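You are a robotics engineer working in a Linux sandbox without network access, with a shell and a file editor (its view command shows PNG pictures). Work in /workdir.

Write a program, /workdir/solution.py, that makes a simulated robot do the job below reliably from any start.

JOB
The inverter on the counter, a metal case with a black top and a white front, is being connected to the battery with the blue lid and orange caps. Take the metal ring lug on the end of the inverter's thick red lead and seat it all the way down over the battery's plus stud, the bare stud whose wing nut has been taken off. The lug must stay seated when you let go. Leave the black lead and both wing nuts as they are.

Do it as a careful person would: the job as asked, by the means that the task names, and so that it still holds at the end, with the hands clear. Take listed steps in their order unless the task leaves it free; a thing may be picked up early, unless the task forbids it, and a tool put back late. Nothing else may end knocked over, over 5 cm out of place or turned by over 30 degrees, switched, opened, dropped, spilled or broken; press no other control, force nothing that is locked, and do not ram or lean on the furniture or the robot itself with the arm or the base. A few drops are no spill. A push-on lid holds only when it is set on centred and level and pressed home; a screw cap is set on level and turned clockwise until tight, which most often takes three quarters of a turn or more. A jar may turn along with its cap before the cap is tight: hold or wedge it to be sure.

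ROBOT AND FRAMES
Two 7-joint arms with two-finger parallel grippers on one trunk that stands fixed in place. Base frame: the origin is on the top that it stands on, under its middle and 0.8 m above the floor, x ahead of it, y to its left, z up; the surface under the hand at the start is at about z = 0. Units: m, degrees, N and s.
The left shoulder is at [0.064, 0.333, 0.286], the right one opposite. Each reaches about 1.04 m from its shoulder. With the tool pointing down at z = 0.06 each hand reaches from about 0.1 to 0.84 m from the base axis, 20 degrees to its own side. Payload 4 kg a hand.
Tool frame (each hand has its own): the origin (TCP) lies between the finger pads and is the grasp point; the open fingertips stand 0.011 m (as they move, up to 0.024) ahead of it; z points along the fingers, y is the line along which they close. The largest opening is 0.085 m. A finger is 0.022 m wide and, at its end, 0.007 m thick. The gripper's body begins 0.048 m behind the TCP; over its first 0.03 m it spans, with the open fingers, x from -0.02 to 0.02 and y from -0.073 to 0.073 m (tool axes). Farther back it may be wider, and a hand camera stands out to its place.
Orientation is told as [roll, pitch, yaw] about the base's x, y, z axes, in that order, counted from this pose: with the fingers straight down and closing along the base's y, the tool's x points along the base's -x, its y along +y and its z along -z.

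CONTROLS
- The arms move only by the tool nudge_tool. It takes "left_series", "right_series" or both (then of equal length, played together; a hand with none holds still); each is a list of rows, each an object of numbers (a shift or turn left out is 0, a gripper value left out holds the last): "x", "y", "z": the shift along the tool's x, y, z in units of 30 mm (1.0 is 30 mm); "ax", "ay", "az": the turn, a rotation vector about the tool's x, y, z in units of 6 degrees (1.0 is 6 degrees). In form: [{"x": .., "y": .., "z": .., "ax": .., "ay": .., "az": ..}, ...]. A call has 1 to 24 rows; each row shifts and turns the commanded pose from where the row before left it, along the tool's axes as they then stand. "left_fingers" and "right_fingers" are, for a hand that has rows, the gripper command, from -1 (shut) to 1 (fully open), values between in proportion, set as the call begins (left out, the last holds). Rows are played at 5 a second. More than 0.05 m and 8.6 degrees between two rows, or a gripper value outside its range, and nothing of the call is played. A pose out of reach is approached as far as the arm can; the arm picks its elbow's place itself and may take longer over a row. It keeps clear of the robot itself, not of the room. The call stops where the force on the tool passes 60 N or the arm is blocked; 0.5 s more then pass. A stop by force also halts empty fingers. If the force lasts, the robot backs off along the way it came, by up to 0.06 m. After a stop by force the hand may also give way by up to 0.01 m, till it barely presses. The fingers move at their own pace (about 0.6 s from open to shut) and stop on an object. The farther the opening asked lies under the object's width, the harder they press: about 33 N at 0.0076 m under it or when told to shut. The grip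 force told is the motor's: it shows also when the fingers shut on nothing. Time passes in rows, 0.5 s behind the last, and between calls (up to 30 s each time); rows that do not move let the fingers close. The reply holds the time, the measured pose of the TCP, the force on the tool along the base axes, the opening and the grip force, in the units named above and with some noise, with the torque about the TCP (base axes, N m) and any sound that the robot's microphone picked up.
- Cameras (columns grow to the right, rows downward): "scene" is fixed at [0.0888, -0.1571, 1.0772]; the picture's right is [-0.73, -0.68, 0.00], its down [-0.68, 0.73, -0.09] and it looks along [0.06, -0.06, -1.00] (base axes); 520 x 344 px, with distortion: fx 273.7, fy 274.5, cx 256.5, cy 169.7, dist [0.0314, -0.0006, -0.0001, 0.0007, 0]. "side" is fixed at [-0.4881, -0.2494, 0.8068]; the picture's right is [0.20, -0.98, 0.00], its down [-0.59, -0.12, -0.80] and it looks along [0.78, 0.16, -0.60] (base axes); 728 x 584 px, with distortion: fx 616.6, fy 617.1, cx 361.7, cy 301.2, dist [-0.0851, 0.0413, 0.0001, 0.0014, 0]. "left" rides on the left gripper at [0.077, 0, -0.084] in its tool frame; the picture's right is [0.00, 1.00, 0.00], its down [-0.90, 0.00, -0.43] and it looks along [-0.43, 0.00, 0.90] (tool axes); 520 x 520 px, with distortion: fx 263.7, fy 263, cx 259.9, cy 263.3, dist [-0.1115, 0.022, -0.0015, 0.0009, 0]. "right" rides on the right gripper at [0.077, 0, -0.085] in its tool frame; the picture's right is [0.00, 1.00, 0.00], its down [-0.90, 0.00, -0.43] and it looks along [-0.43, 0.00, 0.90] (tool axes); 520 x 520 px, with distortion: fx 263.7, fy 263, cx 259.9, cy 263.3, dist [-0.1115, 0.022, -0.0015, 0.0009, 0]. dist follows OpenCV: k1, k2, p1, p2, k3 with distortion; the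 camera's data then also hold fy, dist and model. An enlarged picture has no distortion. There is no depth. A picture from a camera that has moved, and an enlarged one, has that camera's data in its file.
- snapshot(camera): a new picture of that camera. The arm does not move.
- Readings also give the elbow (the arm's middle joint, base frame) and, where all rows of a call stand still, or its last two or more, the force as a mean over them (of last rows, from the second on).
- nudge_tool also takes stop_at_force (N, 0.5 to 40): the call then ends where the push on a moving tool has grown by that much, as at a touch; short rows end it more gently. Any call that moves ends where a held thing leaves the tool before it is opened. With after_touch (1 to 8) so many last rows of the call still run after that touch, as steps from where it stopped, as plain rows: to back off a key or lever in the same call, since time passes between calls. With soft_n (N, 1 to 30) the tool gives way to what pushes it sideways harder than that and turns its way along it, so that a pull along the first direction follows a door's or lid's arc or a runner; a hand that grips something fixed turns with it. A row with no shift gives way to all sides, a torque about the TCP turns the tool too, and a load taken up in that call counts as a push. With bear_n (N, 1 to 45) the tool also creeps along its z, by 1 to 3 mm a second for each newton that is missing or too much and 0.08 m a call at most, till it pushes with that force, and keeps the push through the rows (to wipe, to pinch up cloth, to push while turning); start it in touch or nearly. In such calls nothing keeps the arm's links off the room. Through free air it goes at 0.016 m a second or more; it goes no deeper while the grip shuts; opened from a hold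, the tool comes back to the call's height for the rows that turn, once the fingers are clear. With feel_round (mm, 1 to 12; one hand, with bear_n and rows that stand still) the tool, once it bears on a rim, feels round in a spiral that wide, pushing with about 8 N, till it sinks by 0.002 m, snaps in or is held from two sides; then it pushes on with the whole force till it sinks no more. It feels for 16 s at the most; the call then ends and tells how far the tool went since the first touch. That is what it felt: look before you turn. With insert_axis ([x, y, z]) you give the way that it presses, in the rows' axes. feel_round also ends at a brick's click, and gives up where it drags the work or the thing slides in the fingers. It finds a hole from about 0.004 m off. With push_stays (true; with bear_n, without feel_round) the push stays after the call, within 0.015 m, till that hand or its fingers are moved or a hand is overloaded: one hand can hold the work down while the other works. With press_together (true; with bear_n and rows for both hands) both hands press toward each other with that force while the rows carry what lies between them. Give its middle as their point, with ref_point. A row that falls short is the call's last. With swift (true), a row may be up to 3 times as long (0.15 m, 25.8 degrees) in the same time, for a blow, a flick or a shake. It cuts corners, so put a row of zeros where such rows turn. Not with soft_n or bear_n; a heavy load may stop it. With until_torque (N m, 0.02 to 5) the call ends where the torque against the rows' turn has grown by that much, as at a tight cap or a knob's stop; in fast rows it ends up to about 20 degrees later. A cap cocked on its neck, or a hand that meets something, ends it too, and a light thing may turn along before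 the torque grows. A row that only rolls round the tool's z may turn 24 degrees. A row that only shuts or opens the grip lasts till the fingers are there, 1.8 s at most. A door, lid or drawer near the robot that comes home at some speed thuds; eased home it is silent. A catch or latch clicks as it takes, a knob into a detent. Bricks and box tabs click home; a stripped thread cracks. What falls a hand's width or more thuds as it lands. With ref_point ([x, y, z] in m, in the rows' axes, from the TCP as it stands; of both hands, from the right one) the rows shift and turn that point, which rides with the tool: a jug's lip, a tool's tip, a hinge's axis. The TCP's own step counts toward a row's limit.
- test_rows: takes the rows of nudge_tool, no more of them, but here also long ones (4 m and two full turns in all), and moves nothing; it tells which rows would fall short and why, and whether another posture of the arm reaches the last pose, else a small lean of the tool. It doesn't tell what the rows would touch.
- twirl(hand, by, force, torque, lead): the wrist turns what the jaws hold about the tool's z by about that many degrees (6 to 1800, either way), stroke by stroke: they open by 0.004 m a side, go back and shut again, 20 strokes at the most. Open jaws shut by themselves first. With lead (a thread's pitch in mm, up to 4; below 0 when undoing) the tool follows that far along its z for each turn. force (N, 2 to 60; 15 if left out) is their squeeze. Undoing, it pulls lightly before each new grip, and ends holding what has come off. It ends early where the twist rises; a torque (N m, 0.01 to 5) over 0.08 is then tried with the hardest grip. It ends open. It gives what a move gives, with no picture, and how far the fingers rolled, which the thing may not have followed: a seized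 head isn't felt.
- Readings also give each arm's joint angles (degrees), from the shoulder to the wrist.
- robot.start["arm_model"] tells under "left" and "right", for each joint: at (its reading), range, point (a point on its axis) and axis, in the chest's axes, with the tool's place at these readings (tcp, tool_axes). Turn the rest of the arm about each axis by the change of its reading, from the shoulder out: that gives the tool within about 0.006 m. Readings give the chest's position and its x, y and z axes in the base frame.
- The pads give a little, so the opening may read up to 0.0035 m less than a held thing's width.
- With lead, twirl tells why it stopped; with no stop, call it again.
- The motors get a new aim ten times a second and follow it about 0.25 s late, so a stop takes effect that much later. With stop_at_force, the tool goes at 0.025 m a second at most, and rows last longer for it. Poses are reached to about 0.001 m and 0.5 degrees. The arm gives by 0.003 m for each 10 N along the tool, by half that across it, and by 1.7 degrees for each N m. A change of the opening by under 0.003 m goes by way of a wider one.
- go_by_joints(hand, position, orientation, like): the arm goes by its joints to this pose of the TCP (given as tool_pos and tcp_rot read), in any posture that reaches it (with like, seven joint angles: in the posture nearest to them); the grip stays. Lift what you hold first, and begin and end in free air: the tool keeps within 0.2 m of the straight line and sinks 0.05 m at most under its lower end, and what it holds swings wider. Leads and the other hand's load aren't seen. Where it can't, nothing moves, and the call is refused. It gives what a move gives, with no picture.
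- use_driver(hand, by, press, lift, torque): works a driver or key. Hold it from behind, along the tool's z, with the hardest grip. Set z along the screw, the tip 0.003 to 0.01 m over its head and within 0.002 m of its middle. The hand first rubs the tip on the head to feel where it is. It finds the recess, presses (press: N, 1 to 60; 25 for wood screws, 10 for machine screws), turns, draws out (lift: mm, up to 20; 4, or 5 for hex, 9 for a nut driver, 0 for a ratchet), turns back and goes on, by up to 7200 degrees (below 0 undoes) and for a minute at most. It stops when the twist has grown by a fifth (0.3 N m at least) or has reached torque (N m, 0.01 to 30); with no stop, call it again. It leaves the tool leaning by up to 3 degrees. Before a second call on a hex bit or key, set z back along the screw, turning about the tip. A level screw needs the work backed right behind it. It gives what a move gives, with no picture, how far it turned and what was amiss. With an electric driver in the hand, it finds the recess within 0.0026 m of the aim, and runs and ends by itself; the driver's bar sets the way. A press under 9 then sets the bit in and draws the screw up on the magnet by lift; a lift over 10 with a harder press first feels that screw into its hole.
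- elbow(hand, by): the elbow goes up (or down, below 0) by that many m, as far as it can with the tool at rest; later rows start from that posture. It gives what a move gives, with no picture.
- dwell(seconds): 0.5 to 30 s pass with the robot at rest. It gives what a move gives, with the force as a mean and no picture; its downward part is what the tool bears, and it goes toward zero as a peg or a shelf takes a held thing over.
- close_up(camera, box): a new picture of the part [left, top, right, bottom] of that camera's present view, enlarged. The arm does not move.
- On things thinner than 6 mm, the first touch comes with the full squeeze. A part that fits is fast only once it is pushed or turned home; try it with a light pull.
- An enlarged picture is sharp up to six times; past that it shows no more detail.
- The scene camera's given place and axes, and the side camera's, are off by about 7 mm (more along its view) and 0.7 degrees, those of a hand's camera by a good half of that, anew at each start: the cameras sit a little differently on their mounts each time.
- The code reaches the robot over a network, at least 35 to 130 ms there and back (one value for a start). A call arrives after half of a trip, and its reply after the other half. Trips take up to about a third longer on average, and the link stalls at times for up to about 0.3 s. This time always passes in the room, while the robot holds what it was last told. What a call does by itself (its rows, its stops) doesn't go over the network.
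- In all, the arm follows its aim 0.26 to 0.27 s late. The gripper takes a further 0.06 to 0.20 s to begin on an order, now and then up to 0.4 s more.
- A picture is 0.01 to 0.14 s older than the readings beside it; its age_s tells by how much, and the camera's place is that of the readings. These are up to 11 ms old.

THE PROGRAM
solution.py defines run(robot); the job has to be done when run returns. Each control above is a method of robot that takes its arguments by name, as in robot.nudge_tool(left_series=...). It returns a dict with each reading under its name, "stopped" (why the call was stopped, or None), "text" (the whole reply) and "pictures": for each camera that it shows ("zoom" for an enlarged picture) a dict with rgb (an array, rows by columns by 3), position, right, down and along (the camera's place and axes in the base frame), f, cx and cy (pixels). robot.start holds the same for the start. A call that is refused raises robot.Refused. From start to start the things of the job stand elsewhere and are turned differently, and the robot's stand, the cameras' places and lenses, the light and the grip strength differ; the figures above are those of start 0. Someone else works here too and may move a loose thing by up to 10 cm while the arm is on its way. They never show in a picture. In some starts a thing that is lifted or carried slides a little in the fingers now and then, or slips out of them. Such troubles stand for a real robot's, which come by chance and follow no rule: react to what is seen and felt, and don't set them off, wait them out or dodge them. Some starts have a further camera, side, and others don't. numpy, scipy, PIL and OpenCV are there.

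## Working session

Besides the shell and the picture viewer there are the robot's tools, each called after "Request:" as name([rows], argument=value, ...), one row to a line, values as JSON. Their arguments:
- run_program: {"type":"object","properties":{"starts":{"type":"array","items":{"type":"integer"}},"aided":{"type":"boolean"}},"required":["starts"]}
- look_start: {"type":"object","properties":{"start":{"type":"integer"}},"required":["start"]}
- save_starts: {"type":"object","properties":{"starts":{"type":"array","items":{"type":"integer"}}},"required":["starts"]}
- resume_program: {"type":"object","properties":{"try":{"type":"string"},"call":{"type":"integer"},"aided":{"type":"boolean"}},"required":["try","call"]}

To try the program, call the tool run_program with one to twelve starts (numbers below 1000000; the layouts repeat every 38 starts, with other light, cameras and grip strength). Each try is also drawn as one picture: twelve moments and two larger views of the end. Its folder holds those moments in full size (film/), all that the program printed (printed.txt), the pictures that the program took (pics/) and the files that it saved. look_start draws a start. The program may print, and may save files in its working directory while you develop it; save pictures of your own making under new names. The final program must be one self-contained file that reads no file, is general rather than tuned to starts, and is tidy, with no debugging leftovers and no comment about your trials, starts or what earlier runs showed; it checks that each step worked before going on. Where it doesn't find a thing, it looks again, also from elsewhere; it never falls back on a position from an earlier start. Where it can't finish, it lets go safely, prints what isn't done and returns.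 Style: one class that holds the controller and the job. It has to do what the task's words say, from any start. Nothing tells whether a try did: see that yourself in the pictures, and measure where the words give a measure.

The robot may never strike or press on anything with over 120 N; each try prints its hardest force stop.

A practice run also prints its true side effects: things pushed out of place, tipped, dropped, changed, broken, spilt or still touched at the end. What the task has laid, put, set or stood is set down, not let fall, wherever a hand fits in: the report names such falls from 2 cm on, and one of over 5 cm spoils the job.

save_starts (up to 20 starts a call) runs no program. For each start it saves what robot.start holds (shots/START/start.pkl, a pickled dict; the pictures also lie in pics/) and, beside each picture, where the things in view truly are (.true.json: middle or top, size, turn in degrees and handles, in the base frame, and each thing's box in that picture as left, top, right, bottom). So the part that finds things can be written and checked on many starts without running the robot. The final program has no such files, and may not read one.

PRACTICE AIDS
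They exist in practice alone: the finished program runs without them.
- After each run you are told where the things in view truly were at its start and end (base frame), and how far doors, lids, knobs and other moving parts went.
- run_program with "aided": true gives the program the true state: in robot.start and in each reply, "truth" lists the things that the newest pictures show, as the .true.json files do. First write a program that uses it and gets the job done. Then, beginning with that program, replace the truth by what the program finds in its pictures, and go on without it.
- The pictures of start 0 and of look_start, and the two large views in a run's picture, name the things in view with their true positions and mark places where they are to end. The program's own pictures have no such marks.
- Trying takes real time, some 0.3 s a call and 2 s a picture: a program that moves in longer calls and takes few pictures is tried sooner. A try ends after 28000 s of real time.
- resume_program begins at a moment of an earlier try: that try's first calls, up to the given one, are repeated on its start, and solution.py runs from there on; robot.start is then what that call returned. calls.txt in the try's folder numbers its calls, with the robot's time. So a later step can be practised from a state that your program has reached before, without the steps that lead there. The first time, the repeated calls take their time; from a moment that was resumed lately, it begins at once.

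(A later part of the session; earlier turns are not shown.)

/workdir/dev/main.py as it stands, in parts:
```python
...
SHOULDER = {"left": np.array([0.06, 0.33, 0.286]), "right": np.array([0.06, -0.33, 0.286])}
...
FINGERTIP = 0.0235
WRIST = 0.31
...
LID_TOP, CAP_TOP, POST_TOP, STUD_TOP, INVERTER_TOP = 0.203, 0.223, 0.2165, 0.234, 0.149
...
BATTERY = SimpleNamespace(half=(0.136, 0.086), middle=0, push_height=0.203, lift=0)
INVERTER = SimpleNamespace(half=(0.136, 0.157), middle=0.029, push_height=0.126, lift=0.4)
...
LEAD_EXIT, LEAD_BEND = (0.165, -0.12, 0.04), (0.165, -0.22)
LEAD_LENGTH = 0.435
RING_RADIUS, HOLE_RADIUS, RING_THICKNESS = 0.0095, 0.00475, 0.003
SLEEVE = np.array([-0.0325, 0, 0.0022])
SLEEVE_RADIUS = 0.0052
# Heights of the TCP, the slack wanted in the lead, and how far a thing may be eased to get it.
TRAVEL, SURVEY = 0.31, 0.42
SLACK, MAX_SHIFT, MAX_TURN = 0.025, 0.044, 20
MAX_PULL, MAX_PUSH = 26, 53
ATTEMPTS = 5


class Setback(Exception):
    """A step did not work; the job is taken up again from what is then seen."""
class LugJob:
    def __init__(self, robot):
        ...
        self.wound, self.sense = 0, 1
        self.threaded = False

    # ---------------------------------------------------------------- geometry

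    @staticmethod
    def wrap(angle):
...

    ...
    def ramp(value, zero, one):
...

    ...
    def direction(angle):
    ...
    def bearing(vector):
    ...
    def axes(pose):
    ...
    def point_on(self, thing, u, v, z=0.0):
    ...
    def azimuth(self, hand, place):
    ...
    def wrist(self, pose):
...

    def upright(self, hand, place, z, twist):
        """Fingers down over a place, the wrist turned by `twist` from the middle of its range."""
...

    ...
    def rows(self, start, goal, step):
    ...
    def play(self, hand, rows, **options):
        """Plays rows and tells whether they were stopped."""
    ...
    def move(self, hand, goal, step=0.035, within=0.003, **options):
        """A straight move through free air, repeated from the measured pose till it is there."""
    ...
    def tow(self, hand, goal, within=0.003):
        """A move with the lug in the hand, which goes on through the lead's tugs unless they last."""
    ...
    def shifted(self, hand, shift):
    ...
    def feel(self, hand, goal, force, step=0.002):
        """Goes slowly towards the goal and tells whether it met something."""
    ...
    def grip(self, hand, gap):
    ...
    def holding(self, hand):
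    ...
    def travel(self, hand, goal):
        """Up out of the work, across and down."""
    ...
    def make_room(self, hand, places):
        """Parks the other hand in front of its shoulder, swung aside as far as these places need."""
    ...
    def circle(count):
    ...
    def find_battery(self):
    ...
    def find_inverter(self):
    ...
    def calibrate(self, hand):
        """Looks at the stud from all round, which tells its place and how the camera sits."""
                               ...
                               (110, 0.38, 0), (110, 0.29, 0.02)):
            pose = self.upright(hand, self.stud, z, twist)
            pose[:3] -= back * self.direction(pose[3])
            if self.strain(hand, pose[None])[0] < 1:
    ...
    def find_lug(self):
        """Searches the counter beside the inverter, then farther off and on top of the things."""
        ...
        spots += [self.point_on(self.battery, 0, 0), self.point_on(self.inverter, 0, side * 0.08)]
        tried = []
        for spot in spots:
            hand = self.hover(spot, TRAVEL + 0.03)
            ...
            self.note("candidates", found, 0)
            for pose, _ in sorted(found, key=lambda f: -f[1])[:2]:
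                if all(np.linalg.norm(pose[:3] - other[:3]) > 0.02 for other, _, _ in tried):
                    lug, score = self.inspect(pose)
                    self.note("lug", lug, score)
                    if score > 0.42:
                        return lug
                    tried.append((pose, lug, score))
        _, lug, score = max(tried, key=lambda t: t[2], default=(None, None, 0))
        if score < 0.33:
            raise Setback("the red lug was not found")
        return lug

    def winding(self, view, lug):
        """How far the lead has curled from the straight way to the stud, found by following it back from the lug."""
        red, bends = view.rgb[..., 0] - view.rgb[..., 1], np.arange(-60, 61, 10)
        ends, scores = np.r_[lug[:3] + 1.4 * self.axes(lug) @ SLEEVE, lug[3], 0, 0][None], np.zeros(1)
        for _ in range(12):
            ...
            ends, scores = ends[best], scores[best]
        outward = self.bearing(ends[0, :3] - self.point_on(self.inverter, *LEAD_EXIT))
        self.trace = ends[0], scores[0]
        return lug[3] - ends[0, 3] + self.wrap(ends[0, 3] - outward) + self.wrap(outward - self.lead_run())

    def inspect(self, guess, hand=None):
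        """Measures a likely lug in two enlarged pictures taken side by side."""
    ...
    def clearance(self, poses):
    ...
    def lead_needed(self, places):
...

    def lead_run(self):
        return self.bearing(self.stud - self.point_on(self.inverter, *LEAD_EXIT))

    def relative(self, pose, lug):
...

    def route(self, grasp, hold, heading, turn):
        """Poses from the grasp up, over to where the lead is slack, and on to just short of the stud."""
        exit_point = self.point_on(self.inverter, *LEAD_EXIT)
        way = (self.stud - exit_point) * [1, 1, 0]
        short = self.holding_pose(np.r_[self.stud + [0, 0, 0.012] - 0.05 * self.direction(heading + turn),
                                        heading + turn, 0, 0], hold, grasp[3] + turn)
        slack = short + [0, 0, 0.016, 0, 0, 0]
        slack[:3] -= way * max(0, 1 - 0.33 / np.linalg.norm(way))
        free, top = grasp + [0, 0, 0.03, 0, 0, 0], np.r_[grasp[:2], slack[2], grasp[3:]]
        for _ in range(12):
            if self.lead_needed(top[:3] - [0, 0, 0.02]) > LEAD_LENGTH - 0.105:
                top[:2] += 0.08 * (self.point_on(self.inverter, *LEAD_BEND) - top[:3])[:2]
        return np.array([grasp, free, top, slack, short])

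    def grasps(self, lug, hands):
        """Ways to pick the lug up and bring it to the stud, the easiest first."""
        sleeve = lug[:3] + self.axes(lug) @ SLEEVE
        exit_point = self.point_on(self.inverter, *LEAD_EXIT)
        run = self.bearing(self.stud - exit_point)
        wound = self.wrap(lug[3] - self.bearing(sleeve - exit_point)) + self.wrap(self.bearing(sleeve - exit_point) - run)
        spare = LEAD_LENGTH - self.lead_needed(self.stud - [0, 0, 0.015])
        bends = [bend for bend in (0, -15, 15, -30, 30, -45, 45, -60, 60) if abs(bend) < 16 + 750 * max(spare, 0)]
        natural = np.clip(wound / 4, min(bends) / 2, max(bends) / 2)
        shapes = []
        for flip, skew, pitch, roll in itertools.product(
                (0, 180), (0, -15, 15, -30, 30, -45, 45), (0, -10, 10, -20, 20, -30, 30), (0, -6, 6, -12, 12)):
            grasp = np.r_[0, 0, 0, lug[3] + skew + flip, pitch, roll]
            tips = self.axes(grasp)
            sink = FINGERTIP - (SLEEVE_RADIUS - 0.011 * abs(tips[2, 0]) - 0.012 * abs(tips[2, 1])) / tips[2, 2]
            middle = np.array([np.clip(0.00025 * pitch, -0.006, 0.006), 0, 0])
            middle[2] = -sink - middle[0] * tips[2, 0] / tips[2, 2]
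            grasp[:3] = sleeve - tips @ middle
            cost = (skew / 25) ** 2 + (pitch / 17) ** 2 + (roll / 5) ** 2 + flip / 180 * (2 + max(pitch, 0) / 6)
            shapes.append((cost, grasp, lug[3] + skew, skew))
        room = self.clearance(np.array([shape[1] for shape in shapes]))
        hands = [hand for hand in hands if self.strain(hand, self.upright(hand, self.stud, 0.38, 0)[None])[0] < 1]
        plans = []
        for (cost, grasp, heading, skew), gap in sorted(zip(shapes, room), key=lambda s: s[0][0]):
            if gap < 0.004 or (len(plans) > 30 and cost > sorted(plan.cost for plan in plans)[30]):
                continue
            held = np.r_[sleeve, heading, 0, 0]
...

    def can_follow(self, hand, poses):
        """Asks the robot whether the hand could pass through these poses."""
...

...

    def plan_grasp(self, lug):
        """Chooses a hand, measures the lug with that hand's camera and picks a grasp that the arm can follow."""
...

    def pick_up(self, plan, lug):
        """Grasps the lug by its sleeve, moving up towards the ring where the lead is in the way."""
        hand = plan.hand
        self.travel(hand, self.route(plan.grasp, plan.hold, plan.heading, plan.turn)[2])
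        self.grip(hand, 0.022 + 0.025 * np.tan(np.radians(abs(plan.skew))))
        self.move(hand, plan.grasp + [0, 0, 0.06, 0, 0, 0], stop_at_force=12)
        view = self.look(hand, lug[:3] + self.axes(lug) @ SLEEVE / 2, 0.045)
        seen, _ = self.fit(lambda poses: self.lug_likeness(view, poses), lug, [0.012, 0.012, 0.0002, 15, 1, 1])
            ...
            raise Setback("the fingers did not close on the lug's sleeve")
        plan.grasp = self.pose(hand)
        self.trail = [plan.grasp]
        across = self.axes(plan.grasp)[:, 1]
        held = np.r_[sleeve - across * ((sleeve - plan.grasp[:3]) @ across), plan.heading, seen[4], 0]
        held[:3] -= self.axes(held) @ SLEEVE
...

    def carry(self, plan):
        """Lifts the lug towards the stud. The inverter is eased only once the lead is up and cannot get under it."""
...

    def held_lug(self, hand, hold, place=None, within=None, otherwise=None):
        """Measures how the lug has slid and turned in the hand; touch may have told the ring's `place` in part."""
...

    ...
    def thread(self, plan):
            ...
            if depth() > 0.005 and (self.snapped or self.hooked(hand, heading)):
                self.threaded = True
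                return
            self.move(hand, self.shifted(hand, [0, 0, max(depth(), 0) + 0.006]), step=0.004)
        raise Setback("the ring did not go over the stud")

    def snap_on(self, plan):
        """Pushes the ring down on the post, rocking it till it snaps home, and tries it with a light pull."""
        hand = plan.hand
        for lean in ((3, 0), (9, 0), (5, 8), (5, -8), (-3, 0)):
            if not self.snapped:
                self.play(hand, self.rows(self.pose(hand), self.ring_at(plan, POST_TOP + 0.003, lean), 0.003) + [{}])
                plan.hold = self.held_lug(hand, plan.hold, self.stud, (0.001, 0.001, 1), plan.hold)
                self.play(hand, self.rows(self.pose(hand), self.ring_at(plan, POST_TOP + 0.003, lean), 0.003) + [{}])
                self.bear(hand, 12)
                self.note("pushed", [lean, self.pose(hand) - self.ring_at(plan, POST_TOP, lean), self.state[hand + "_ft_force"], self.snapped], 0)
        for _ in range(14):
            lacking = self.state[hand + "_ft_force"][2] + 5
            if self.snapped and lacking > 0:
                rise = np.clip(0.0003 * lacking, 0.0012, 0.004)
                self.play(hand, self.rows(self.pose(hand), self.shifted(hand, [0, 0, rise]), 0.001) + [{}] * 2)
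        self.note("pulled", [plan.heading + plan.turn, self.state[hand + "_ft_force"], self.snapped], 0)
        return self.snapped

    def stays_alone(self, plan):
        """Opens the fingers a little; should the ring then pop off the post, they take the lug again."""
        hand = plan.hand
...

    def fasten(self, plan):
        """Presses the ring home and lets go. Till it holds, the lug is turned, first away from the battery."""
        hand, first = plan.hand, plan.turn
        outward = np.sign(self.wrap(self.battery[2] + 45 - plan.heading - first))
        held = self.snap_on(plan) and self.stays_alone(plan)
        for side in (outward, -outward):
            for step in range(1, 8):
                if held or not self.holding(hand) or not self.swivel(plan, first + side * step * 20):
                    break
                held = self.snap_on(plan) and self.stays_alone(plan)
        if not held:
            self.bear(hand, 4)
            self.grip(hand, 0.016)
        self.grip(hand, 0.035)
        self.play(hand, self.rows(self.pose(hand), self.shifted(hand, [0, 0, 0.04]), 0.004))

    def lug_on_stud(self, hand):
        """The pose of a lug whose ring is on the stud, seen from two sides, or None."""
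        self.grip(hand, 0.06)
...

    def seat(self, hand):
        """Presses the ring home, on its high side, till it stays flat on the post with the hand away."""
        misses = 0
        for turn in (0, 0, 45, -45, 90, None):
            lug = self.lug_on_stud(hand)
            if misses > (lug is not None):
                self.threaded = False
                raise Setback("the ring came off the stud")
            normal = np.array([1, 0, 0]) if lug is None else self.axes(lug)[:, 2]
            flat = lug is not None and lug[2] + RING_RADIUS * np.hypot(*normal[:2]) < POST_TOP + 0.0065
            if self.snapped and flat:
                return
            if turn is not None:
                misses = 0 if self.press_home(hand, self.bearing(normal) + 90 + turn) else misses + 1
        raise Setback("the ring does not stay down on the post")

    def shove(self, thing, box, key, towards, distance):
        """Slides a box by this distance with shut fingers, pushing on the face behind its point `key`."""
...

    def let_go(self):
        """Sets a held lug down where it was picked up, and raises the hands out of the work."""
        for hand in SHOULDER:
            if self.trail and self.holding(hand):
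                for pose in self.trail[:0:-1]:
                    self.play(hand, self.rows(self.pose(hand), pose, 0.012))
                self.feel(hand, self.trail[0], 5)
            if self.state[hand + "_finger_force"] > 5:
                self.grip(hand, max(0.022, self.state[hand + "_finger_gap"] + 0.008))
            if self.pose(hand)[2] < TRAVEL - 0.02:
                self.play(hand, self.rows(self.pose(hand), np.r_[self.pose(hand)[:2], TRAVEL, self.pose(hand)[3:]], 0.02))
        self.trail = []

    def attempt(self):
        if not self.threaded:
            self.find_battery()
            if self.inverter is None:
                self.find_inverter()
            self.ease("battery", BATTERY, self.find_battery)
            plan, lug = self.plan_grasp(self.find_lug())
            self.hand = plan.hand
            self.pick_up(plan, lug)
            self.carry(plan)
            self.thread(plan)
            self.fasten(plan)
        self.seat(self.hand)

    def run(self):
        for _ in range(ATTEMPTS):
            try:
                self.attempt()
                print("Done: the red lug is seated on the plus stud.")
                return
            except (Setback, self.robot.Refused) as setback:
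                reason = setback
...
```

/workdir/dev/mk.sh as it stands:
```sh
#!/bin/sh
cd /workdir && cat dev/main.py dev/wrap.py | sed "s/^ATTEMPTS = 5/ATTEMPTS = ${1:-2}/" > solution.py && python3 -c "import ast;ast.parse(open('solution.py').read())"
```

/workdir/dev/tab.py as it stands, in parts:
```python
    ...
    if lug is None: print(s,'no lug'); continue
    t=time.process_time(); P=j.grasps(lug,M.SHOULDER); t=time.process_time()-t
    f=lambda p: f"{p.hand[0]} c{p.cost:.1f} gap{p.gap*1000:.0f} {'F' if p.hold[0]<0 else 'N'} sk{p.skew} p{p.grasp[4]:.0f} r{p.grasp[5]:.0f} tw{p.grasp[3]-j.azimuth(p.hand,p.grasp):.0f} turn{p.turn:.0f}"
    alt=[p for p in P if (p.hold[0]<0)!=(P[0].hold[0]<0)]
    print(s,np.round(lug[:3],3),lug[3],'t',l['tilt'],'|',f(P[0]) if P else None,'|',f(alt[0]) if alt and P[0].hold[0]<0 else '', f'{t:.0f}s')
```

```bash
cd /workdir; python3 - <<'EOF'
p='dev/main.py'; s=open(p).read()
def rep(a,b,n=1):
    global s
    assert s.count(a)==n,(s.count(a),a)
    s=s.replace(a,b)
def between(a,b,new):
    global s
    i=s.index(a); k=s.index(b,i); s=s[:i]+new+s[k:]
rep("        self.trace = ends[0], scores[0]\n","")
rep("        self.threaded = False\n\n    # ---------------------------------------------------------------- geometry","\n    # ---------------------------------------------------------------- geometry")
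between('''            for pose, _ in sorted(found, key=lambda f: -f[1])[:2]:''','''    def winding(''','''            for pose, _ in sorted(found, key=lambda f: -f[1])[:2]:
                if best[0] < 0.42 and all(np.linalg.norm(pose[:3] - other[:3]) > 0.02 for other in tried):
                    lug, score = self.inspect(pose)
                    self.note("lug", lug, score)
                    best = max(best, (score, lug, wide), key=lambda sighting: sighting[0])
                    tried.append(pose)
            if best[0] >= 0.42:
                break
        score, lug, wide = best
        if score < 0.33:
            raise Setback("the red lug was not found")
        self.wound = self.winding(wide, lug)
        self.note("wound", self.wound, 0)
        return lug

''')
rep("        tried = []\n        for spot in spots:","        tried, best = [], (0, None, None)\n        for spot in spots:")

between('''    def route(self''','''    def can_follow(''','''    def route(self, grasp, hold, heading, turn):
        """Poses from the grasp up, out of a loop, over to where the lead is slack, and on to just short of the stud."""
        way = (self.stud - self.point_on(self.inverter, *LEAD_EXIT)) * [1, 1, 0]
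        short = self.holding_pose(np.r_[self.stud + [0, 0, 0.012] - 0.05 * self.direction(heading + turn),
                                        heading + turn, 0, 0], hold, grasp[3] + turn)
        slack = short + [0, 0, 0.016, 0, 0, 0]
        slack[:3] -= way * max(0, 1 - 0.33 / np.linalg.norm(way))
        free, top = grasp + [0, 0, 0.03, 0, 0, 0], np.r_[grasp[:2], slack[2], grasp[3:]]
        for _ in range(12):
            if self.lead_needed(top[:3] - [0, 0, 0.02]) > LEAD_LENGTH - 0.105:
                top[:2] += 0.08 * (self.point_on(self.inverter, *LEAD_BEND) - top[:3])[:2]
        unwound = top + [0, 0, 0, 0.6 * turn * (abs(turn) > 200), 0, 0]
        return np.array([grasp, free, top, unwound, slack, short])

    def holds(self, lug):
        """Poses of the hand on the lug's sleeve that keep clear of the room, the plainest first."""
        sleeve, shapes = lug[:3] + self.axes(lug) @ SLEEVE, []
        for flip, skew, pitch, roll in itertools.product(
                (0, 180), range(-60, 61, 15), range(-40, 41, 10), range(-18, 19, 6)):
            grasp = np.r_[0, 0, 0, lug[3] + skew + flip, pitch, roll]
            tips = self.axes(grasp)
            sink = FINGERTIP - (SLEEVE_RADIUS - 0.011 * abs(tips[2, 0]) - 0.012 * abs(tips[2, 1])) / tips[2, 2]
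            middle = np.array([np.clip(0.00025 * pitch, -0.006, 0.006), 0, 0])
            middle[2] = -sink - middle[0] * tips[2, 0] / tips[2, 2]
            grasp[:3] = sleeve - tips @ middle
            held = np.r_[sleeve, lug[3] + skew, 0, 0]
            held[:3] -= self.axes(held) @ SLEEVE
            cost = (skew / 25) ** 2 + (pitch / 17) ** 2 + (roll / 5) ** 2 + flip / 180 * (2 + max(pitch, 0) / 6)
            shapes.append(SimpleNamespace(cost=cost, grasp=grasp, hold=self.relative(grasp, held), heading=held[3], skew=skew))
        room = self.clearance(np.array([shape.grasp for shape in shapes]))
        return sorted(itertools.compress(shapes, room > 0.004), key=lambda shape: shape.cost)

    def first_side(self, heading):
        """Which way the threaded lug is turned first if it does not hold: away from the battery, next time back."""
        return self.sense * np.sign(self.wrap(self.battery[2] + 45 - heading))

    def turns(self, hand, shape, start, wound):
        """The turns that bring a grasped lug to the stud with its lead running easily, with their costs and ways."""
        spare = max(LEAD_LENGTH - self.lead_needed(self.stud - [0, 0, 0.015]), 0)
        bends = [bend for bend in range(-60, 61, 15) if abs(bend) < 16 + 800 * spare]
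        natural = np.clip(max(wound / 4, wound - 30), bends[0] / 2, bends[-1])
        for bend, loop in itertools.product(bends, (0, -360, 360)):
            turn = bend + loop - wound - shape.skew
            if abs(turn) < 330:
                route = self.route(start, shape.hold, shape.heading, turn)
                poses = np.vstack([np.linspace(a, b, 6) for a, b in zip(route, route[1:])])
                strain = self.strain(hand, poses).max()
                if strain < 1:
                    leant, swivelled = self.strain(hand, route[-1] + np.array(
                        [[0, 0, 0, 0, 10, 0], [0, 0, 0, self.first_side(shape.heading + turn) * (80 - bend), 0, 0]]))
                    yield (((bend - natural) / 40) ** 2 + abs(loop) / 40 + max(strain, leant) ** 2
                           + 4 * self.ramp(swivelled, 0.9, 1.8) * (abs(wound) > 45)), turn, poses

    def grasps(self, lug, hands):
        """Ways to pick the lug up and bring it to the stud, the easiest first."""
        wound = self.wound + self.wrap(lug[3] - self.lead_run() - self.wound)
        hands = [hand for hand in hands if self.strain(hand, self.upright(hand, self.stud, 0.38, 0)[None])[0] < 1]
        pusher = min(SHOULDER, key=lambda hand: np.linalg.norm(SHOULDER[hand][:2] - self.inverter[:2]))
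        plans = []
        for shape, hand, way in itertools.product(self.holds(lug), hands, (0, -360)):
            if len(plans) > 20 and shape.cost > sorted(plan.cost for plan in plans)[20]:
                break
            start, centred = shape.grasp.copy(), self.azimuth(hand, self.wrist(shape.grasp))
            start[3] = centred + (start[3] - centred) % 360 + way
            options = list(self.turns(hand, shape, start, wound)) if self.strain(hand, start[None])[0] < 1 else []
            if options:
                cost, turn, poses = min(options, key=lambda option: option[0])
                gap = self.clearance(poses).min()
                cost += shape.cost + 4 * self.ramp(gap, 0.022, 0.004) ** 2 + 30 * (hand == pusher and self.leeway("inverter") > 0)
                if gap > 0.004:
                    plans.append(SimpleNamespace(**{**vars(shape), "cost": cost, "grasp": start}, hand=hand, turn=turn, gap=gap))
        return sorted(plans, key=lambda plan: plan.cost)

''')
rep('''                self.threaded = True
                return
''','''                self.trail = []
                return
''')
between('''    def snap_on(self''','''    def stays_alone(''','''    def snap_on(self, plan):
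        """Pushes the ring gently down on the post, rocking it till it snaps home, and tries it with a light pull."""
        hand, heard, pull = plan.hand, len(self.sounds), 0
        for lean, force in (((3, 0), 8), ((9, 0), 10), ((-3, 0), 11)):
            if not self.snapped and len(self.sounds) == heard:
                self.play(hand, self.rows(self.pose(hand), self.ring_at(plan, POST_TOP + 0.003, lean), 0.003) + [{}])
                plan.hold = self.held_lug(hand, plan.hold, self.stud, (0.001, 0.001, 1), plan.hold)
                self.play(hand, self.rows(self.pose(hand), self.ring_at(plan, POST_TOP + 0.003, lean), 0.003) + [{}] * 3)
                pull = np.clip(-self.state[hand + "_ft_force"][2], 0, 10)
                self.feel(hand, self.ring_at(plan, POST_TOP - 0.006, lean), force, 0.0006)
                self.note("pushed", [lean, self.pose(hand) - self.ring_at(plan, POST_TOP, lean), pull, self.state[hand + "_ft_force"], self.snapped], 0)
        for _ in range(14):
            lacking = self.state[hand + "_ft_force"][2] + pull + 4
            if self.snapped and lacking > 0:
                rise = np.clip(0.0003 * lacking, 0.0012, 0.004)
                self.play(hand, self.rows(self.pose(hand), self.shifted(hand, [0, 0, rise]), 0.001) + [{}] * 2)
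        self.note("pulled", [plan.heading + plan.turn, self.state[hand + "_ft_force"], self.snapped], 0)
        return self.snapped

''')
between('''    def fasten(self''','''    def lug_on_stud(''','''    def fasten(self, plan):
        """Presses the ring home and lets go. While it snaps but does not hold, the lug is turned and pressed again."""
        hand, first, pitch, heard = plan.hand, plan.turn, plan.hold[4], len(self.sounds)
        side = self.first_side(plan.heading + first)
        held = self.snap_on(plan) and self.stays_alone(plan)
        for way in (side, -side):
            for step in range(1, 8):
                firm = self.holding(hand) and abs(plan.hold[4] - pitch) < 14
                if held or len(self.sounds) == heard or not firm or not self.swivel(plan, first + way * step * 20):
                    break
                held = self.snap_on(plan) and self.stays_alone(plan)
        if not held:
            self.bear(hand, 4)
            self.grip(hand, 0.016)
        self.grip(hand, 0.035)
        self.play(hand, self.rows(self.pose(hand), self.shifted(hand, [0, 0, 0.04]), 0.004))

''')
between('''    def seat(self''','''    def shove(''','''    def seat(self, hand):
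        """Presses the ring home, on its high side, till it stays flat on the post with the hand away."""
        misses = 0
        for turn in (0, 0, 45, -45, None):
            lug = self.lug_on_stud(hand)
            normal = np.array([1, 0, 0]) if lug is None else self.axes(lug)[:, 2]
            if self.snapped and lug is not None and lug[2] + RING_RADIUS * np.hypot(*normal[:2]) < POST_TOP + 0.0065:
                return
            if turn is None or misses > (lug is not None):
                break
            misses = 0 if self.press_home(hand, self.bearing(normal) + 90 + turn) else misses + 1
        self.sounds, self.sense = [], -self.sense
        raise Setback("the ring does not stay down on the post")

''')
between('''    def let_go(self''','''    def run(self''','''    def let_go(self):
        """Sets a held lug down where it was picked up, and raises the hands upright out of the work."""
        for hand in SHOULDER:
            if self.holding(hand):
                for pose in self.trail[::-1]:
                    if self.clearance(pose[None])[0] > 0:
                        self.play(hand, self.rows(self.pose(hand), pose, 0.005), stop_at_force=15)
            if self.state[hand + "_finger_force"] > 5:
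                self.grip(hand, max(0.022, self.state[hand + "_finger_gap"] + 0.008))
            pose = self.pose(hand)
            if pose[2] < TRAVEL - 0.03:
                self.play(hand, self.rows(pose, np.r_[pose[:2], TRAVEL - 0.03, pose[3:]], 0.02))
            if abs(pose[4:]).max() > 5:
                self.play(hand, self.rows(self.pose(hand), np.r_[pose[:2], TRAVEL, pose[3], 0, 0], 0.02))
        self.trail = []

    def attempt(self):
        if not self.snapped:
            self.find_battery()
            if self.inverter is None:
                self.find_inverter()
            self.ease("battery", BATTERY, self.find_battery)
            plan, lug = self.plan_grasp(self.find_lug())
            self.hand = plan.hand
            self.pick_up(plan, lug)
            if np.linalg.norm(lug[:2] - self.stud[:2]) < HOLE_RADIUS:
                plan.turn, self.trail = 0, []
            else:
                self.carry(plan)
                self.thread(plan)
            self.fasten(plan)
        self.seat(self.hand)

''')
open(p,'w').write(s)
t=open('dev/tab.py').read()
t=t.replace("    t=time.process_time(); P=","    sl=lug[:3]+j.axes(lug)@M.SLEEVE; b=j.bearing(sl-j.point_on(j.inverter,*M.LEAD_EXIT)); j.wound=j.wrap(lug[3]-b)+j.wrap(b-j.lead_run())-360*(s in (24,28))\n    t=time.process_time(); P=")
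t=t.replace("turn{p.turn:.0f}\"","turn{p.turn:.0f} to{(p.heading+p.turn)%360:.0f}\"").replace("print(s,np.round(lug[:3],3),lug[3],'t',l['tilt'],","print(s,'w%.0f'%j.wound,")
open('dev/tab.py','w').write(t)
EOF
nproc; (for g in "0 1 2 3 4 5 6 7 8 9" "10 11 12 13 14 15 16 17 18 19" "20 21 22 23 24 25 26 27 28" "29 30 31 32 33 34 35 36 37"; do python3 dev/tab.py $g > /tmp/tab_${g%% *}.txt 2>&1 & done; wait); cat /tmp/tab_0.txt /tmp/tab_10.txt /tmp/tab_20.txt /tmp/tab_29.txt
```

```text
2
0 w-155 | l c2.2 gap18 F sk0 p0 r0 tw-31 turn125 to195 | l c3.1 gap16 N sk30 p-10 r0 tw-181 turn95 to195 8s
1 w28 | r c1.2 gap40 N sk0 p-10 r0 tw-142 turn-28 to259 |  2s
2 w73 | l c0.7 gap20 N sk-15 p10 r0 tw7 turn-13 to276 |  4s
3 w40 | r c0.8 gap17 N sk0 p10 r0 tw-141 turn-25 to268 |  2s
4 w-111 | l c2.3 gap20 N sk15 p-20 r0 tw-176 turn66 to201 |  5s
5 w-182 | l c2.8 gap16 F sk0 p-10 r0 tw-70 turn152 to201 | r c5.1 gap23 N sk-15 p-10 r0 tw-17 turn152 to186 6s
6 w-141 | None |  1s
7 w-34 | l c1.2 gap14 N sk0 p-10 r0 tw-104 turn19 to216 |  3s
8 w111 | r c0.4 gap22 N sk15 p0 r0 tw60 turn-66 to16 |  4s
9 w-150 | r c2.1 gap23 F sk0 p0 r0 tw-148 turn135 to241 | r c9.8 gap17 N sk15 p0 r0 tw47 turn-225 to256 2s
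10 w38 | None |  1s
11 w-28 | l c1.5 gap14 N sk15 p10 r0 tw-72 turn13 to231 |  4s
12 w-113 | l c1.1 gap18 N sk0 p10 r0 tw-162 turn83 to201 |  9s
13 w-114 | l c2.4 gap16 N sk0 p-20 r0 tw-167 turn84 to201 |  4s
14 w10 | l c1.4 gap24 N sk0 p20 r0 tw-47 turn-10 to231 |  3s
15 w40 | r c1.0 gap16 N sk0 p10 r0 tw-142 turn-25 to267 |  2s
16 w-31 | l c1.8 gap23 N sk15 p-20 r0 tw-93 turn1 to216 |  3s
17 w-33 | l c2.9 gap22 N sk30 p20 r0 tw-69 turn-12 to216 |  3s
18 w99 | None |  1s
19 w89 | l c0.4 gap20 N sk-15 p0 r0 tw25 turn-14 to291 |  4s
20 w-174 | l c4.3 gap16 F sk-30 p-10 r0 tw-71 turn174 to201 | l c4.5 gap23 N sk45 p-10 r0 tw-176 turn99 to201 10s
21 w90 | l c0.4 gap20 N sk0 p10 r0 tw40 turn-30 to291 |  4s
22 w-20 | l c1.0 gap17 N sk15 p10 r0 tw-63 turn5 to231 |  3s
23 w14 | l c1.5 gap14 N sk-15 p10 r0 tw-71 turn1 to231 |  2s
24 w-288 | l c4.8 gap18 F sk15 p-10 r-6 tw-170 turn243 to201 | r c5.0 gap14 N sk0 p0 r0 tw-100 turn243 to186 8s
25 w-183 | l c2.7 gap24 F sk-15 p-10 r0 tw-67 turn168 to201 | r c5.0 gap17 N sk-15 p0 r0 tw-42 turn153 to186 9s
26 w69 | l c11.6 gap12 N sk45 p40 r-6 tw-42 turn-69 to273 |  3s
27 w-130 | l c40.6 gap10 N sk45 p-30 r6 tw-197 turn70 to242 |  3s
28 w-294 | r c11.9 gap6 F sk60 p0 r0 tw-198 turn219 to244 | r c12.1 gap7 N sk0 p10 r0 tw-78 turn-66 to259 2s
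29 w-67 | l c0.2 gap19 N sk0 p0 r0 tw-140 turn52 to216 |  4s
30 w-142 | l c1.3 gap20 N sk15 p0 r0 tw-175 turn97 to201 |  7s
31 w-158 | l c2.0 gap23 F sk0 p0 r0 tw-29 turn128 to201 | l c2.4 gap21 N sk30 p0 r0 tw-179 turn98 to201 8s
32 w3 | None |  2s
33 w82 | l c0.7 gap17 N sk-15 p0 r0 tw17 turn-22 to276 |  4s
34 w-189 | r c3.1 gap21 F sk15 p-10 r0 tw-168 turn159 to238 | r c11.8 gap15 N sk30 p0 r0 tw27 turn-201 to253 4s
35 w102 | l c0.3 gap24 N sk0 p10 r0 tw53 turn-42 to291 |  3s
36 w4 | l c12.5 gap4 F sk15 p20 r-6 tw130 turn-19 to231 | l c19.3 gap6 N sk0 p-30 r18 tw-65 turn-4 to231 2s
37 w-170 | None |  16s
```

```bash
cd /workdir; cat > /tmp/a.py <<'EOF'
import sys; sys.path.insert(0,'/workdir/dev')
from off import *
for s in (6,8,10,18,26,27):
    j,lug,l=setup(s); t=truth(s)
    print(s,'setup',j.inverter,j.battery,lug[:4],[(k,v['centre'],v.get('yaw')) for k,v in t.items() if 'inverter' in k and 'lug' not in k][:2], [np.round(j.robot.start['arm_model'][h]['point'][0],3) for h in ('left','right')], j.robot.start['chest position'])
    for d in sorted(glob.glob(f'/workdir/runs/0[2-9]*start{s}'))[-1:]:
        V=views(d.split('/')[-1]); v=[v for v in V if v['who']=='inspect'][0]; print('   run',d[-12:],v['inverter'],v['battery'],v['hand'])
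EOF
python3 /tmp/a.py; python3 dev/an.py 0 2>/dev/null | grep -E "start(6|10|18) " | cut -c1-200 | tail -4
```

```text
6 setup [ 0.22   0.011 90.   ] [0.69 0.02 0.  ] [  0.4465  -0.15     0.0038 180.    ] [("shut inverter's cover screw", [0.09, -0.091, 0.146], 0.0), ("shut inverter's cover", [0.22, 0.024, 0.088], 0.0)] [array([ 0.06 ,  0.33 , -0.128]), array([ 0.06 , -0.33 , -0.128])] [0.0, 0.0001, 0.2857]
8 setup [ 0.22   0.011 90.   ] [0.652 0.023 2.   ] [ 0.4732 -0.14    0.0028 67.    ] [("shut inverter's cover screw", [0.09, -0.091, 0.146], 0.0), ('shut inverter charge rate switch', [0.31, -0.129, 0.109], None)] [array([ 0.06 ,  0.33 , -0.128]), array([ 0.06 , -0.33 , -0.128])] [-0.0, 0.0, 0.2859]
   run s/044_start8 [ 0.2195  0.0085 90.    ] [0.6545 0.023  2.    ] right
10 setup [ 0.22   0.011 90.   ] [0.69 0.02 0.  ] [ 0.4555 -0.1423  0.0028 -1.    ] [("shut inverter's cover screw", [0.09, -0.091, 0.146], 0.0), ('shut inverter charge rate switch', [0.31, -0.129, 0.109], None)] [array([ 0.06 ,  0.33 , -0.128]), array([ 0.06 , -0.33 , -0.128])] [-0.0001, -0.0, 0.2858]
   run /043_start10 [ 0.213  0.01  90.   ] [0.6865 0.0195 0.    ] right
18 setup [ 0.22   0.011 90.   ] [0.69 0.02 0.  ] [ 0.4723 -0.143   0.0028 60.    ] [("shut inverter's cover screw", [0.09, -0.091, 0.146], 0.0), ("shut inverter's cover", [0.22, 0.024, 0.088], 0.0)] [array([ 0.06 ,  0.33 , -0.128]), array([ 0.06 , -0.33 , -0.128])] [-0.0, -0.0002, 0.2858]
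   run /044_start18 [ 0.219   0.0095 90.    ] [0.6895 0.021  0.    ] right
26 setup [0.311 0.6   0.   ] [  0.311   0.139 -84.   ] [  0.1594   0.3435   0.0028 -63.    ] [("shut inverter's cover screw", [0.439, 0.45, 0.146], -90.0), ("shut inverter's cover", [0.325, 0.58, 0.088], -90.0)] [array([ 0.06 ,  0.33 , -0.128]), array([ 0.06 , -0.33 , -0.128])] [0.0001, -0.0001, 0.2857]
27 setup [0.311 0.6   0.   ] [ 0.333  0.142 84.   ] [  0.1389   0.3708   0.0038 127.    ] [("shut inverter's cover screw", [0.439, 0.71, 0.146], -90.0), ('shut inverter fuse cap', [0.479, 0.48, 0.083], -90.0)] [array([ 0.06 ,  0.33 , -0.128]), array([ 0.06 , -0.33 , -0.128])] [-0.0, 0.0, 0.2857]
```

```bash
cd /workdir; python3 - <<'EOF'
p='dev/main.py'; s=open(p).read()
def rep(a,b,n=1):
    global s
    assert s.count(a)==n,(s.count(a),a)
    s=s.replace(a,b)
def between(a,b,new):
    global s
    i=s.index(a); k=s.index(b,i); s=s[:i]+new+s[k:]
rep('''TRAVEL, SURVEY = 0.31, 0.42
''','''CARRY, TRAVEL, SURVEY = 0.28, 0.31, 0.42
''')
rep('''ATTEMPTS = 5
''','''CRAMPED, ATTEMPTS = 11, 5
''')
rep('''    def upright(self, hand''','''    def ceiling(self, hand, place):
        """How high an upright hand gets over a place."""
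        return SHOULDER[hand][2] - WRIST + np.sqrt(max(0.722 ** 2 - np.sum((place - SHOULDER[hand])[:2] ** 2), 0))

    def upright(self, hand''')
rep('''            pose = self.upright(hand, self.stud, z, twist)
            pose[:3] -=''','''            pose = self.upright(hand, self.stud, min(z, self.ceiling(hand, self.stud)), twist)
            pose[:3] -=''')
rep('''    def lead_run(self):
        return self.bearing(self.stud - self.point_on(self.inverter, *LEAD_EXIT))
''','''    def lead_way(self, place):
        return (place - self.point_on(self.inverter, *LEAD_EXIT)) * [1, 1, 0]
''')
rep('''        """How far the lead has curled from the straight way to the stud, found by following it back from the lug."""''',
    '''        """How far the lead has curled from the straight way to the lug, found by following it back."""''')
rep('''        outward = self.bearing(ends[0, :3] - self.point_on(self.inverter, *LEAD_EXIT))
        return lug[3] - ends[0, 3] + self.wrap(ends[0, 3] - outward) + self.wrap(outward - self.lead_run())
''','''        behind, straight = (self.bearing(self.lead_way(pose[:3])) for pose in (ends[0], lug))
        return lug[3] - ends[0, 3] + self.wrap(ends[0, 3] - behind) + self.wrap(behind - straight)
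''')
between('''    def route(self''','''    def holds(self''','''    def way_up(self, hand, grasp):
        """Poses from a grasp up to where the lead hangs slack, first sideways if it is tight there; or None."""
        asides = np.vstack([np.zeros(3), 0.05 * self.circle(8), 0.1 * self.circle(8)])
        free = grasp + [0, 0, 0.03, 0, 0, 0]
        vias = free + np.c_[asides, 0 * asides]
        tops = vias + [0, 0, CARRY - free[2], 0, 0, 0]
        for _ in range(12):
            taut = self.lead_needed(tops[:, :3] - [0, 0, 0.02]) > LEAD_LENGTH - 0.105
            tops[taut, :2] += 0.08 * (self.point_on(self.inverter, *LEAD_BEND)[:2] - tops[taut, :2])
        poses = np.vstack([*np.linspace(free, vias, 5)[1:], *np.linspace(vias, tops, 8)[1:]])
        gaps = self.clearance(poses).reshape(-1, len(vias)).min(0)
        possible = (gaps > 0.004) & (self.strain(hand, poses).reshape(-1, len(vias)).max(0) < 1) & (
            self.lead_needed(vias[:, :3]) <= max(self.lead_needed(free[:3]), LEAD_LENGTH - 0.08))
        best = np.argmin(self.tightness(gaps) + 20 * np.linalg.norm(asides, axis=1) + 100 * ~possible)
        return [grasp, free, vias[best], tops[best]] if possible[best] else None

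    def way_over(self, top, shape, turn, goal):
        """Poses on from there: out of a loop, over to where the lead is still slack, and to just short of the goal."""
        heading, way = shape.heading + turn, self.lead_way(goal)
        ring = goal + [0, 0, 0.012] - (0.05 if goal is self.stud else SLEEVE[0]) * self.direction(heading)
        short = self.holding_pose(np.r_[ring, heading, 0, 0], shape.hold, top[3] + turn)
        slack = np.r_[short[:2] - way[:2] * max(0, 1 - 0.33 / np.linalg.norm(way)), CARRY, short[3:]]
        return [top + [0, 0, 0, 0.6 * turn * (abs(turn) > 200), 0, 0], slack, short]

    @staticmethod
    def along(route):
        return np.vstack([np.linspace(a, b, 7) for a, b in zip(route, route[1:])])

    def tightness(self, gap):
        return 4 * self.ramp(gap, 0.022, 0.004) ** 2

''')
between('''    def turns(self''','''    def can_follow(''','''    def pusher(self):
        return min(SHOULDER, key=lambda hand: np.linalg.norm(SHOULDER[hand][:2] - self.inverter[:2]))

    def turns(self, hand, shape, top, goal, wound):
        """The turns that bring a lifted lug to the goal with its lead running easily, with their costs and ways."""
        spare = max(LEAD_LENGTH - self.lead_needed(goal - [0, 0, 0.015]), 0)
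        bends = [bend for bend in range(-60, 61, 15) if abs(bend) < 16 + 800 * spare]
        natural = np.clip(max(wound / 4, wound - 30), bends[0] / 2, bends[-1])
        for bend, loop in itertools.product(bends, (0, -360, 360)):
            turn = bend + loop - wound - shape.skew
            if abs(turn) < 330:
                route = self.way_over(top, shape, turn, goal)
                strain = self.strain(hand, self.along([top, *route])).max()
                if strain < 1:
                    leant, swivelled = self.strain(hand, route[-1] + np.array(
                        [[0, 0, 0, 0, 10, 0], [0, 0, 0, self.first_side(shape.heading + turn) * (80 - bend), 0, 0]]))
                    yield (((bend - natural) / 40) ** 2 + abs(loop) / 30 + max(strain, leant) ** 2
                           + 4 * self.ramp(swivelled, 0.9, 1.8) * (abs(wound) > 45)), turn, route

    def grasps(self, lug, hands, goal):
        """Ways to pick the lug up and bring it to the goal, the easiest first."""
        straight, run = self.bearing(self.lead_way(lug[:3])), self.bearing(self.lead_way(goal))
        wound = self.wound + self.wrap(lug[3] - straight - self.wound) + self.wrap(straight - run)
        hands = [hand for hand in hands if goal is not self.stud or self.ceiling(hand, goal) > 0.33]
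        plans = []
        for shape, hand, way in itertools.product(self.holds(lug), hands, (0, -360)):
            if plans and shape.cost > min(plan.cost for plan in plans) + 5:
                break
            start, centred = shape.grasp.copy(), self.azimuth(hand, self.wrist(shape.grasp))
            start[3] = centred + (start[3] - centred) % 360 + way
            lift = self.strain(hand, start[None])[0] < 1 and self.way_up(hand, start)
            options = list(self.turns(hand, shape, lift[-1], goal, wound)) if lift else []
            if options:
                cost, turn, route = min(options, key=lambda option: option[0])
                gap = self.clearance(self.along(lift + route)).min()
                cost += shape.cost + self.tightness(gap) + 5 * (hand == self.pusher() and self.leeway("inverter") > 0)
                if gap > 0.004:
                    plans.append(SimpleNamespace(**{**vars(shape), "cost": cost, "grasp": start}, hand=hand, turn=turn,
                                                 route=lift + route, gap=gap))
        return sorted(plans, key=lambda plan: plan.cost)

    def open_spot(self):
        """The place beside the inverter where a hand has most room."""
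        spots = np.array([self.point_on(self.inverter, u, -0.225, RING_THICKNESS) for u in np.arange(-0.17, 0.06, 0.01)])
        room = [gap for _, gap in self.gaps(spots)]
        room += [np.linalg.norm((spots - shoulder)[:, :2], axis=1) - 0.18 for shoulder in SHOULDER.values()]
        return spots[np.argmax(np.min(room, 0).round(3))]

''')
between('''    def plan_grasp(self''','''    def pick_up(''','''    def plan_grasp(self, lug, spot=None):
        """Chooses a hand, measures the lug with that hand's camera and picks a grasp that the arm can follow."""
        for hand in dict.fromkeys(plan.hand for plan in self.grasps(lug, SHOULDER, self.stud if spot is None else spot)):
            if self.ceiling(hand, self.stud) > 0.33:
                self.calibrate(hand)
            goal = self.stud if spot is None else spot
            lug, score = self.inspect(lug, hand)
            self.note("lug", lug, score)
            if score < 0.3:
                raise Setback("the lug is no longer where it was")
            self.make_room(hand, [lug, goal, (lug[:3] + goal) / 2])
            for plan in self.grasps(lug, [hand], goal)[:20]:
                if self.can_follow(hand, plan.route[3:0:-1] + plan.route):
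                    self.note("plan", vars(plan), 0)
                    return plan, lug
        raise Setback("there is no room to grasp the lug")

''')
rep('''        self.travel(hand, self.route(plan.grasp, plan.hold, plan.heading, plan.turn)[2])
        self.grip(hand, 0.022 + 0.025 * np.tan(np.radians(abs(plan.skew))))
        self.move(hand, plan.grasp + [0, 0, 0.06, 0, 0, 0], stop_at_force=12)
''','''        self.travel(hand, plan.route[3])
        self.grip(hand, (0.022 if hand in self.mount_error else 0.03) + 0.025 * np.tan(np.radians(abs(plan.skew))))
        for pose in plan.route[2:0:-1]:
            self.move(hand, pose + [0, 0, 0.03, 0, 0, 0], stop_at_force=12)
''')
rep('''        plan.grasp = self.pose(hand)
        self.trail = [plan.grasp]
''','''        plan.grasp = self.pose(hand)
        plan.route[1] = plan.grasp + [0, 0, 0.03, 0, 0, 0]
        self.trail = [plan.grasp]
''')
between('''    def carry(self''','''    def held_lug(''','''    def carry(self, plan, route):
        for pose in route:
            if abs(pose - self.trail[-1]).max() > 0.012:
                self.tow(plan.hand, pose)
                self.trail.append(pose)
            self.note("carry", [self.pose(plan.hand), self.state[plan.hand + "_ft_force"]], 0)
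            if not self.holding(plan.hand):
                raise Setback("the lug slipped out of the fingers")

    def lay_out(self, lug):
        """Moves a lug that lies too cramped for a good grasp out to the open counter."""
        plan, lug = self.plan_grasp(lug, self.open_spot())
        self.pick_up(plan, lug)
        self.carry(plan, plan.route[1:])
        self.feel(plan.hand, self.shifted(plan.hand, [0, 0, -0.016]), 4)
        self.trail = []
        self.let_go()

''')
between('''    def attempt(self''','''    def run(self''','''    def prepare(self):
        """Finds the things and makes room and slack where they lack; gives the grasp and the lug's pose."""
        self.find_battery()
        if self.inverter is None:
            self.find_inverter()
        lug = self.find_lug()
        if not any(plan.cost < CRAMPED for plan in self.grasps(lug, SHOULDER, self.stud)) and not self.on_stud(lug):
            self.lay_out(lug)
            lug = self.find_lug()
        if self.leeway("battery"):
            self.ease("battery", BATTERY, self.find_battery)
            lug = self.find_lug()
        plan, lug = self.plan_grasp(lug)
        if self.leeway("inverter") and plan.hand == self.pusher():
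            self.ease("inverter", INVERTER, self.find_inverter)
            return self.plan_grasp(self.find_lug())
        return plan, lug

    def on_stud(self, lug):
        return np.linalg.norm(lug[:2] - self.stud[:2]) < HOLE_RADIUS

    def bring_over(self, plan):
        """Carries the lug up to the stud. The inverter is eased once the lead is up and cannot get under it."""
        self.carry(plan, plan.route[1:-1])
        if self.leeway("inverter") and plan.hand != self.pusher():
            self.ease("inverter", INVERTER, self.find_inverter)
            self.make_room(plan.hand, [self.stud])
        self.carry(plan, plan.route[-1:])

    def attempt(self):
        if not self.snapped:
            plan, lug = self.prepare()
            self.hand = plan.hand
            self.pick_up(plan, lug)
            if self.on_stud(lug):
                plan.turn, self.trail = 0, []
            else:
                self.bring_over(plan)
                self.thread(plan)
            self.fasten(plan)
        self.seat(self.hand)

''')
open(p,'w').write(s)
open('dev/tab.py','w').write('''import sys; sys.path.insert(0,'/workdir/dev')
from off import *
for s in (map(int,sys.argv[1:]) if sys.argv[1:] else range(38)):
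    j,lug,l=setup(s)
    j.wound=j.wrap(lug[3]-j.bearing(j.lead_way(lug[:3]+j.axes(lug)@M.SLEEVE)))-360*(s in (24,28))
    t=time.process_time(); P=j.grasps(lug,M.SHOULDER,j.stud); t=time.process_time()-t
    f=lambda p: f"{p.hand[0]} c{p.cost:.1f} gap{p.gap*1000:.0f} {'F' if p.hold[0]<0 else 'N'} sk{p.skew} p{p.grasp[4]:.0f} r{p.grasp[5]:.0f} tw{p.grasp[3]-j.azimuth(p.hand,p.grasp):.0f} turn{p.turn:.0f} to{(p.heading+p.turn)%360:.0f} via{np.round((p.route[2]-p.route[1])[:2]*100)}"
    Q=j.grasps(lug,M.SHOULDER,j.open_spot()) if not P or P[0].cost>6 else None
    print(s,'w%.0f'%j.wound,'|',f(P[0]) if P else None,'n',len(P),'| lay',(j.open_spot(),f(Q[0])) if Q else Q, f'{t:.0f}s')
''')
open('dev/mk.sh','w').write('''#!/bin/sh
cd /workdir && cat dev/main.py dev/wrap.py | sed "s/^CRAMPED, ATTEMPTS = 11, 5/CRAMPED, ATTEMPTS = ${2:-11}, ${1:-2}/" > solution.py && python3 -c "import ast;ast.parse(open('solution.py').read())"
''')
EOF
(python3 dev/tab.py $(seq 0 19) > /tmp/tab_0.txt 2>&1 & python3 dev/tab.py $(seq 20 37) > /tmp/tab_20.txt 2>&1; wait); cat /tmp/tab_0.txt /tmp/tab_20.txt
```

```text
0 w-131 | l c2.2 gap18 F sk0 p0 r0 tw-31 turn125 to195 via[0. 0.] n 243 | lay None 11s
1 w77 | r c0.4 gap40 N sk0 p-10 r0 tw-142 turn-28 to259 via[0. 0.] n 46 | lay None 2s
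2 w109 | l c0.8 gap16 N sk0 p10 r0 tw22 turn-28 to276 via[0. 0.] n 130 | lay None 6s
3 w98 | r c0.6 gap17 N sk0 p10 r0 tw-141 turn-25 to268 via[0. 0.] n 35 | lay None 2s
4 w-111 | l c2.3 gap20 N sk15 p-20 r0 tw-176 turn66 to201 via[0. 0.] n 149 | lay None 7s
5 w-163 | l c2.8 gap16 F sk0 p-10 r0 tw-70 turn152 to201 via[0. 0.] n 237 | lay None 10s
6 w-113 | r c2.1 gap29 F sk0 p0 r0 tw-23 turn126 to306 via[0. 0.] n 201 | lay None 8s
7 w-22 | l c1.2 gap14 N sk0 p-10 r0 tw-104 turn19 to216 via[0. 0.] n 251 | lay None 10s
8 w138 | l c0.4 gap19 N sk15 p0 r0 tw133 turn-66 to16 via[0. 0.] n 223 | lay None 10s
9 w-92 | r c2.0 gap22 F sk0 p0 r0 tw-148 turn135 to241 via[0. 0.] n 58 | lay None 2s
10 w74 | r c1.5 gap20 N sk0 p20 r0 tw-28 turn-38 to321 via[0. 0.] n 68 | lay None 4s
11 w3 | l c1.5 gap14 N sk15 p10 r0 tw-72 turn13 to231 via[-5. -2.] n 152 | lay None 6s
12 w-94 | l c0.6 gap23 N sk0 p0 r0 tw-162 turn83 to201 via[-2.  5.] n 205 | lay None 10s
13 w-76 | l c2.4 gap16 N sk0 p-20 r0 tw-167 turn84 to201 via[0. 0.] n 70 | lay None 4s
14 w45 | l c1.4 gap24 N sk0 p20 r0 tw-47 turn-10 to231 via[0. 0.] n 82 | lay None 5s
15 w97 | r c0.8 gap16 N sk0 p10 r0 tw-142 turn-25 to267 via[0. 0.] n 40 | lay None 2s
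16 w-38 | l c1.8 gap23 N sk15 p-20 r0 tw-93 turn1 to216 via[0. 0.] n 228 | lay None 10s
17 w-4 | l c2.9 gap22 N sk30 p20 r0 tw-69 turn-12 to216 via[0. 0.] n 124 | lay None 6s
18 w132 | r c0.4 gap23 N sk-15 p0 r0 tw23 turn-24 to21 via[0. 0.] n 155 | lay None 7s
19 w123 | l c0.4 gap20 N sk-15 p0 r0 tw25 turn-14 to291 via[0. 0.] n 167 | lay None 7s
20 w-141 | l c4.3 gap16 F sk-30 p-10 r0 tw-71 turn174 to201 via[0. 0.] n 268 | lay None 13s
21 w124 | l c0.4 gap20 N sk0 p10 r0 tw40 turn-30 to291 via[0. 0.] n 175 | lay None 7s
22 w12 | l c1.0 gap17 N sk15 p10 r0 tw-63 turn5 to231 via[0. 0.] n 88 | lay None 3s
23 w39 | l c1.5 gap14 N sk-15 p10 r0 tw-71 turn1 to231 via[0. 0.] n 59 | lay None 2s
24 w-281 | l c4.8 gap18 F sk15 p-10 r-6 tw-170 turn243 to201 via[0. 0.] n 240 | lay None 11s
25 w-152 | l c2.7 gap24 F sk-15 p-10 r0 tw-67 turn168 to201 via[0. 0.] n 285 | lay None 12s
26 w99 | l c11.5 gap12 N sk30 p30 r-12 tw-58 turn-54 to273 via[0. 0.] n 9 | lay [] 2s
27 w-76 | l c15.0 gap12 N sk45 p-30 r6 tw-197 turn70 to242 via[0. 0.] n 23 | lay [] 3s
28 w-259 | r c11.9 gap6 F sk60 p0 r0 tw-198 turn219 to244 via[0. 0.] n 86 | lay (array([ 0.141, -0.045,  0.003]), 'r c4.2 gap4 N sk15 p0 r0 tw-63 turn187 to167 via[0. 0.]') 3s
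29 w-57 | l c0.2 gap19 N sk0 p0 r0 tw-140 turn52 to216 via[0. 0.] n 230 | lay None 10s
30 w-110 | l c1.3 gap20 N sk15 p0 r0 tw-175 turn97 to201 via[0. 0.] n 166 | lay None 7s
31 w-129 | l c2.0 gap23 F sk0 p0 r0 tw-29 turn128 to201 via[0. 0.] n 283 | lay None 14s
32 w50 | l c22.7 gap5 N sk-60 p-10 r-18 tw-104 turn57 to231 via[ 4. -9.] n 1 | lay (array([ 0.141, -0.045,  0.003]), 'l c22.7 gap5 N sk-60 p-10 r-18 tw-104 turn38 to212 via[ 4. -9.]') 2s
33 w117 | l c0.7 gap17 N sk-15 p0 r0 tw17 turn-22 to276 via[0. 0.] n 144 | lay None 7s
34 w-142 | r c2.9 gap20 F sk15 p-10 r0 tw-168 turn159 to238 via[0. 0.] n 102 | lay None 4s
35 w134 | l c0.3 gap23 N sk0 p10 r0 tw53 turn-42 to291 via[0. 0.] n 187 | lay None 9s
36 w3 | l c12.5 gap4 F sk15 p20 r-6 tw130 turn-19 to231 via[0. 0.] n 12 | lay (array([ 0.141, -0.045,  0.003]), 'r c26.2 gap6 F sk45 p20 r18 tw63 turn-68 to212 via[0. 0.]') 1s
37 w-156 | l c8.4 gap15 N sk60 p20 r0 tw-165 turn95 to216 via[-2.  5.] n 110 | lay (array([ 0.141, -0.045,  0.003]), 'l c9.1 gap9 F sk-30 p10 r6 tw-74 turn136 to167 via[-4.  9.]') 6s
```

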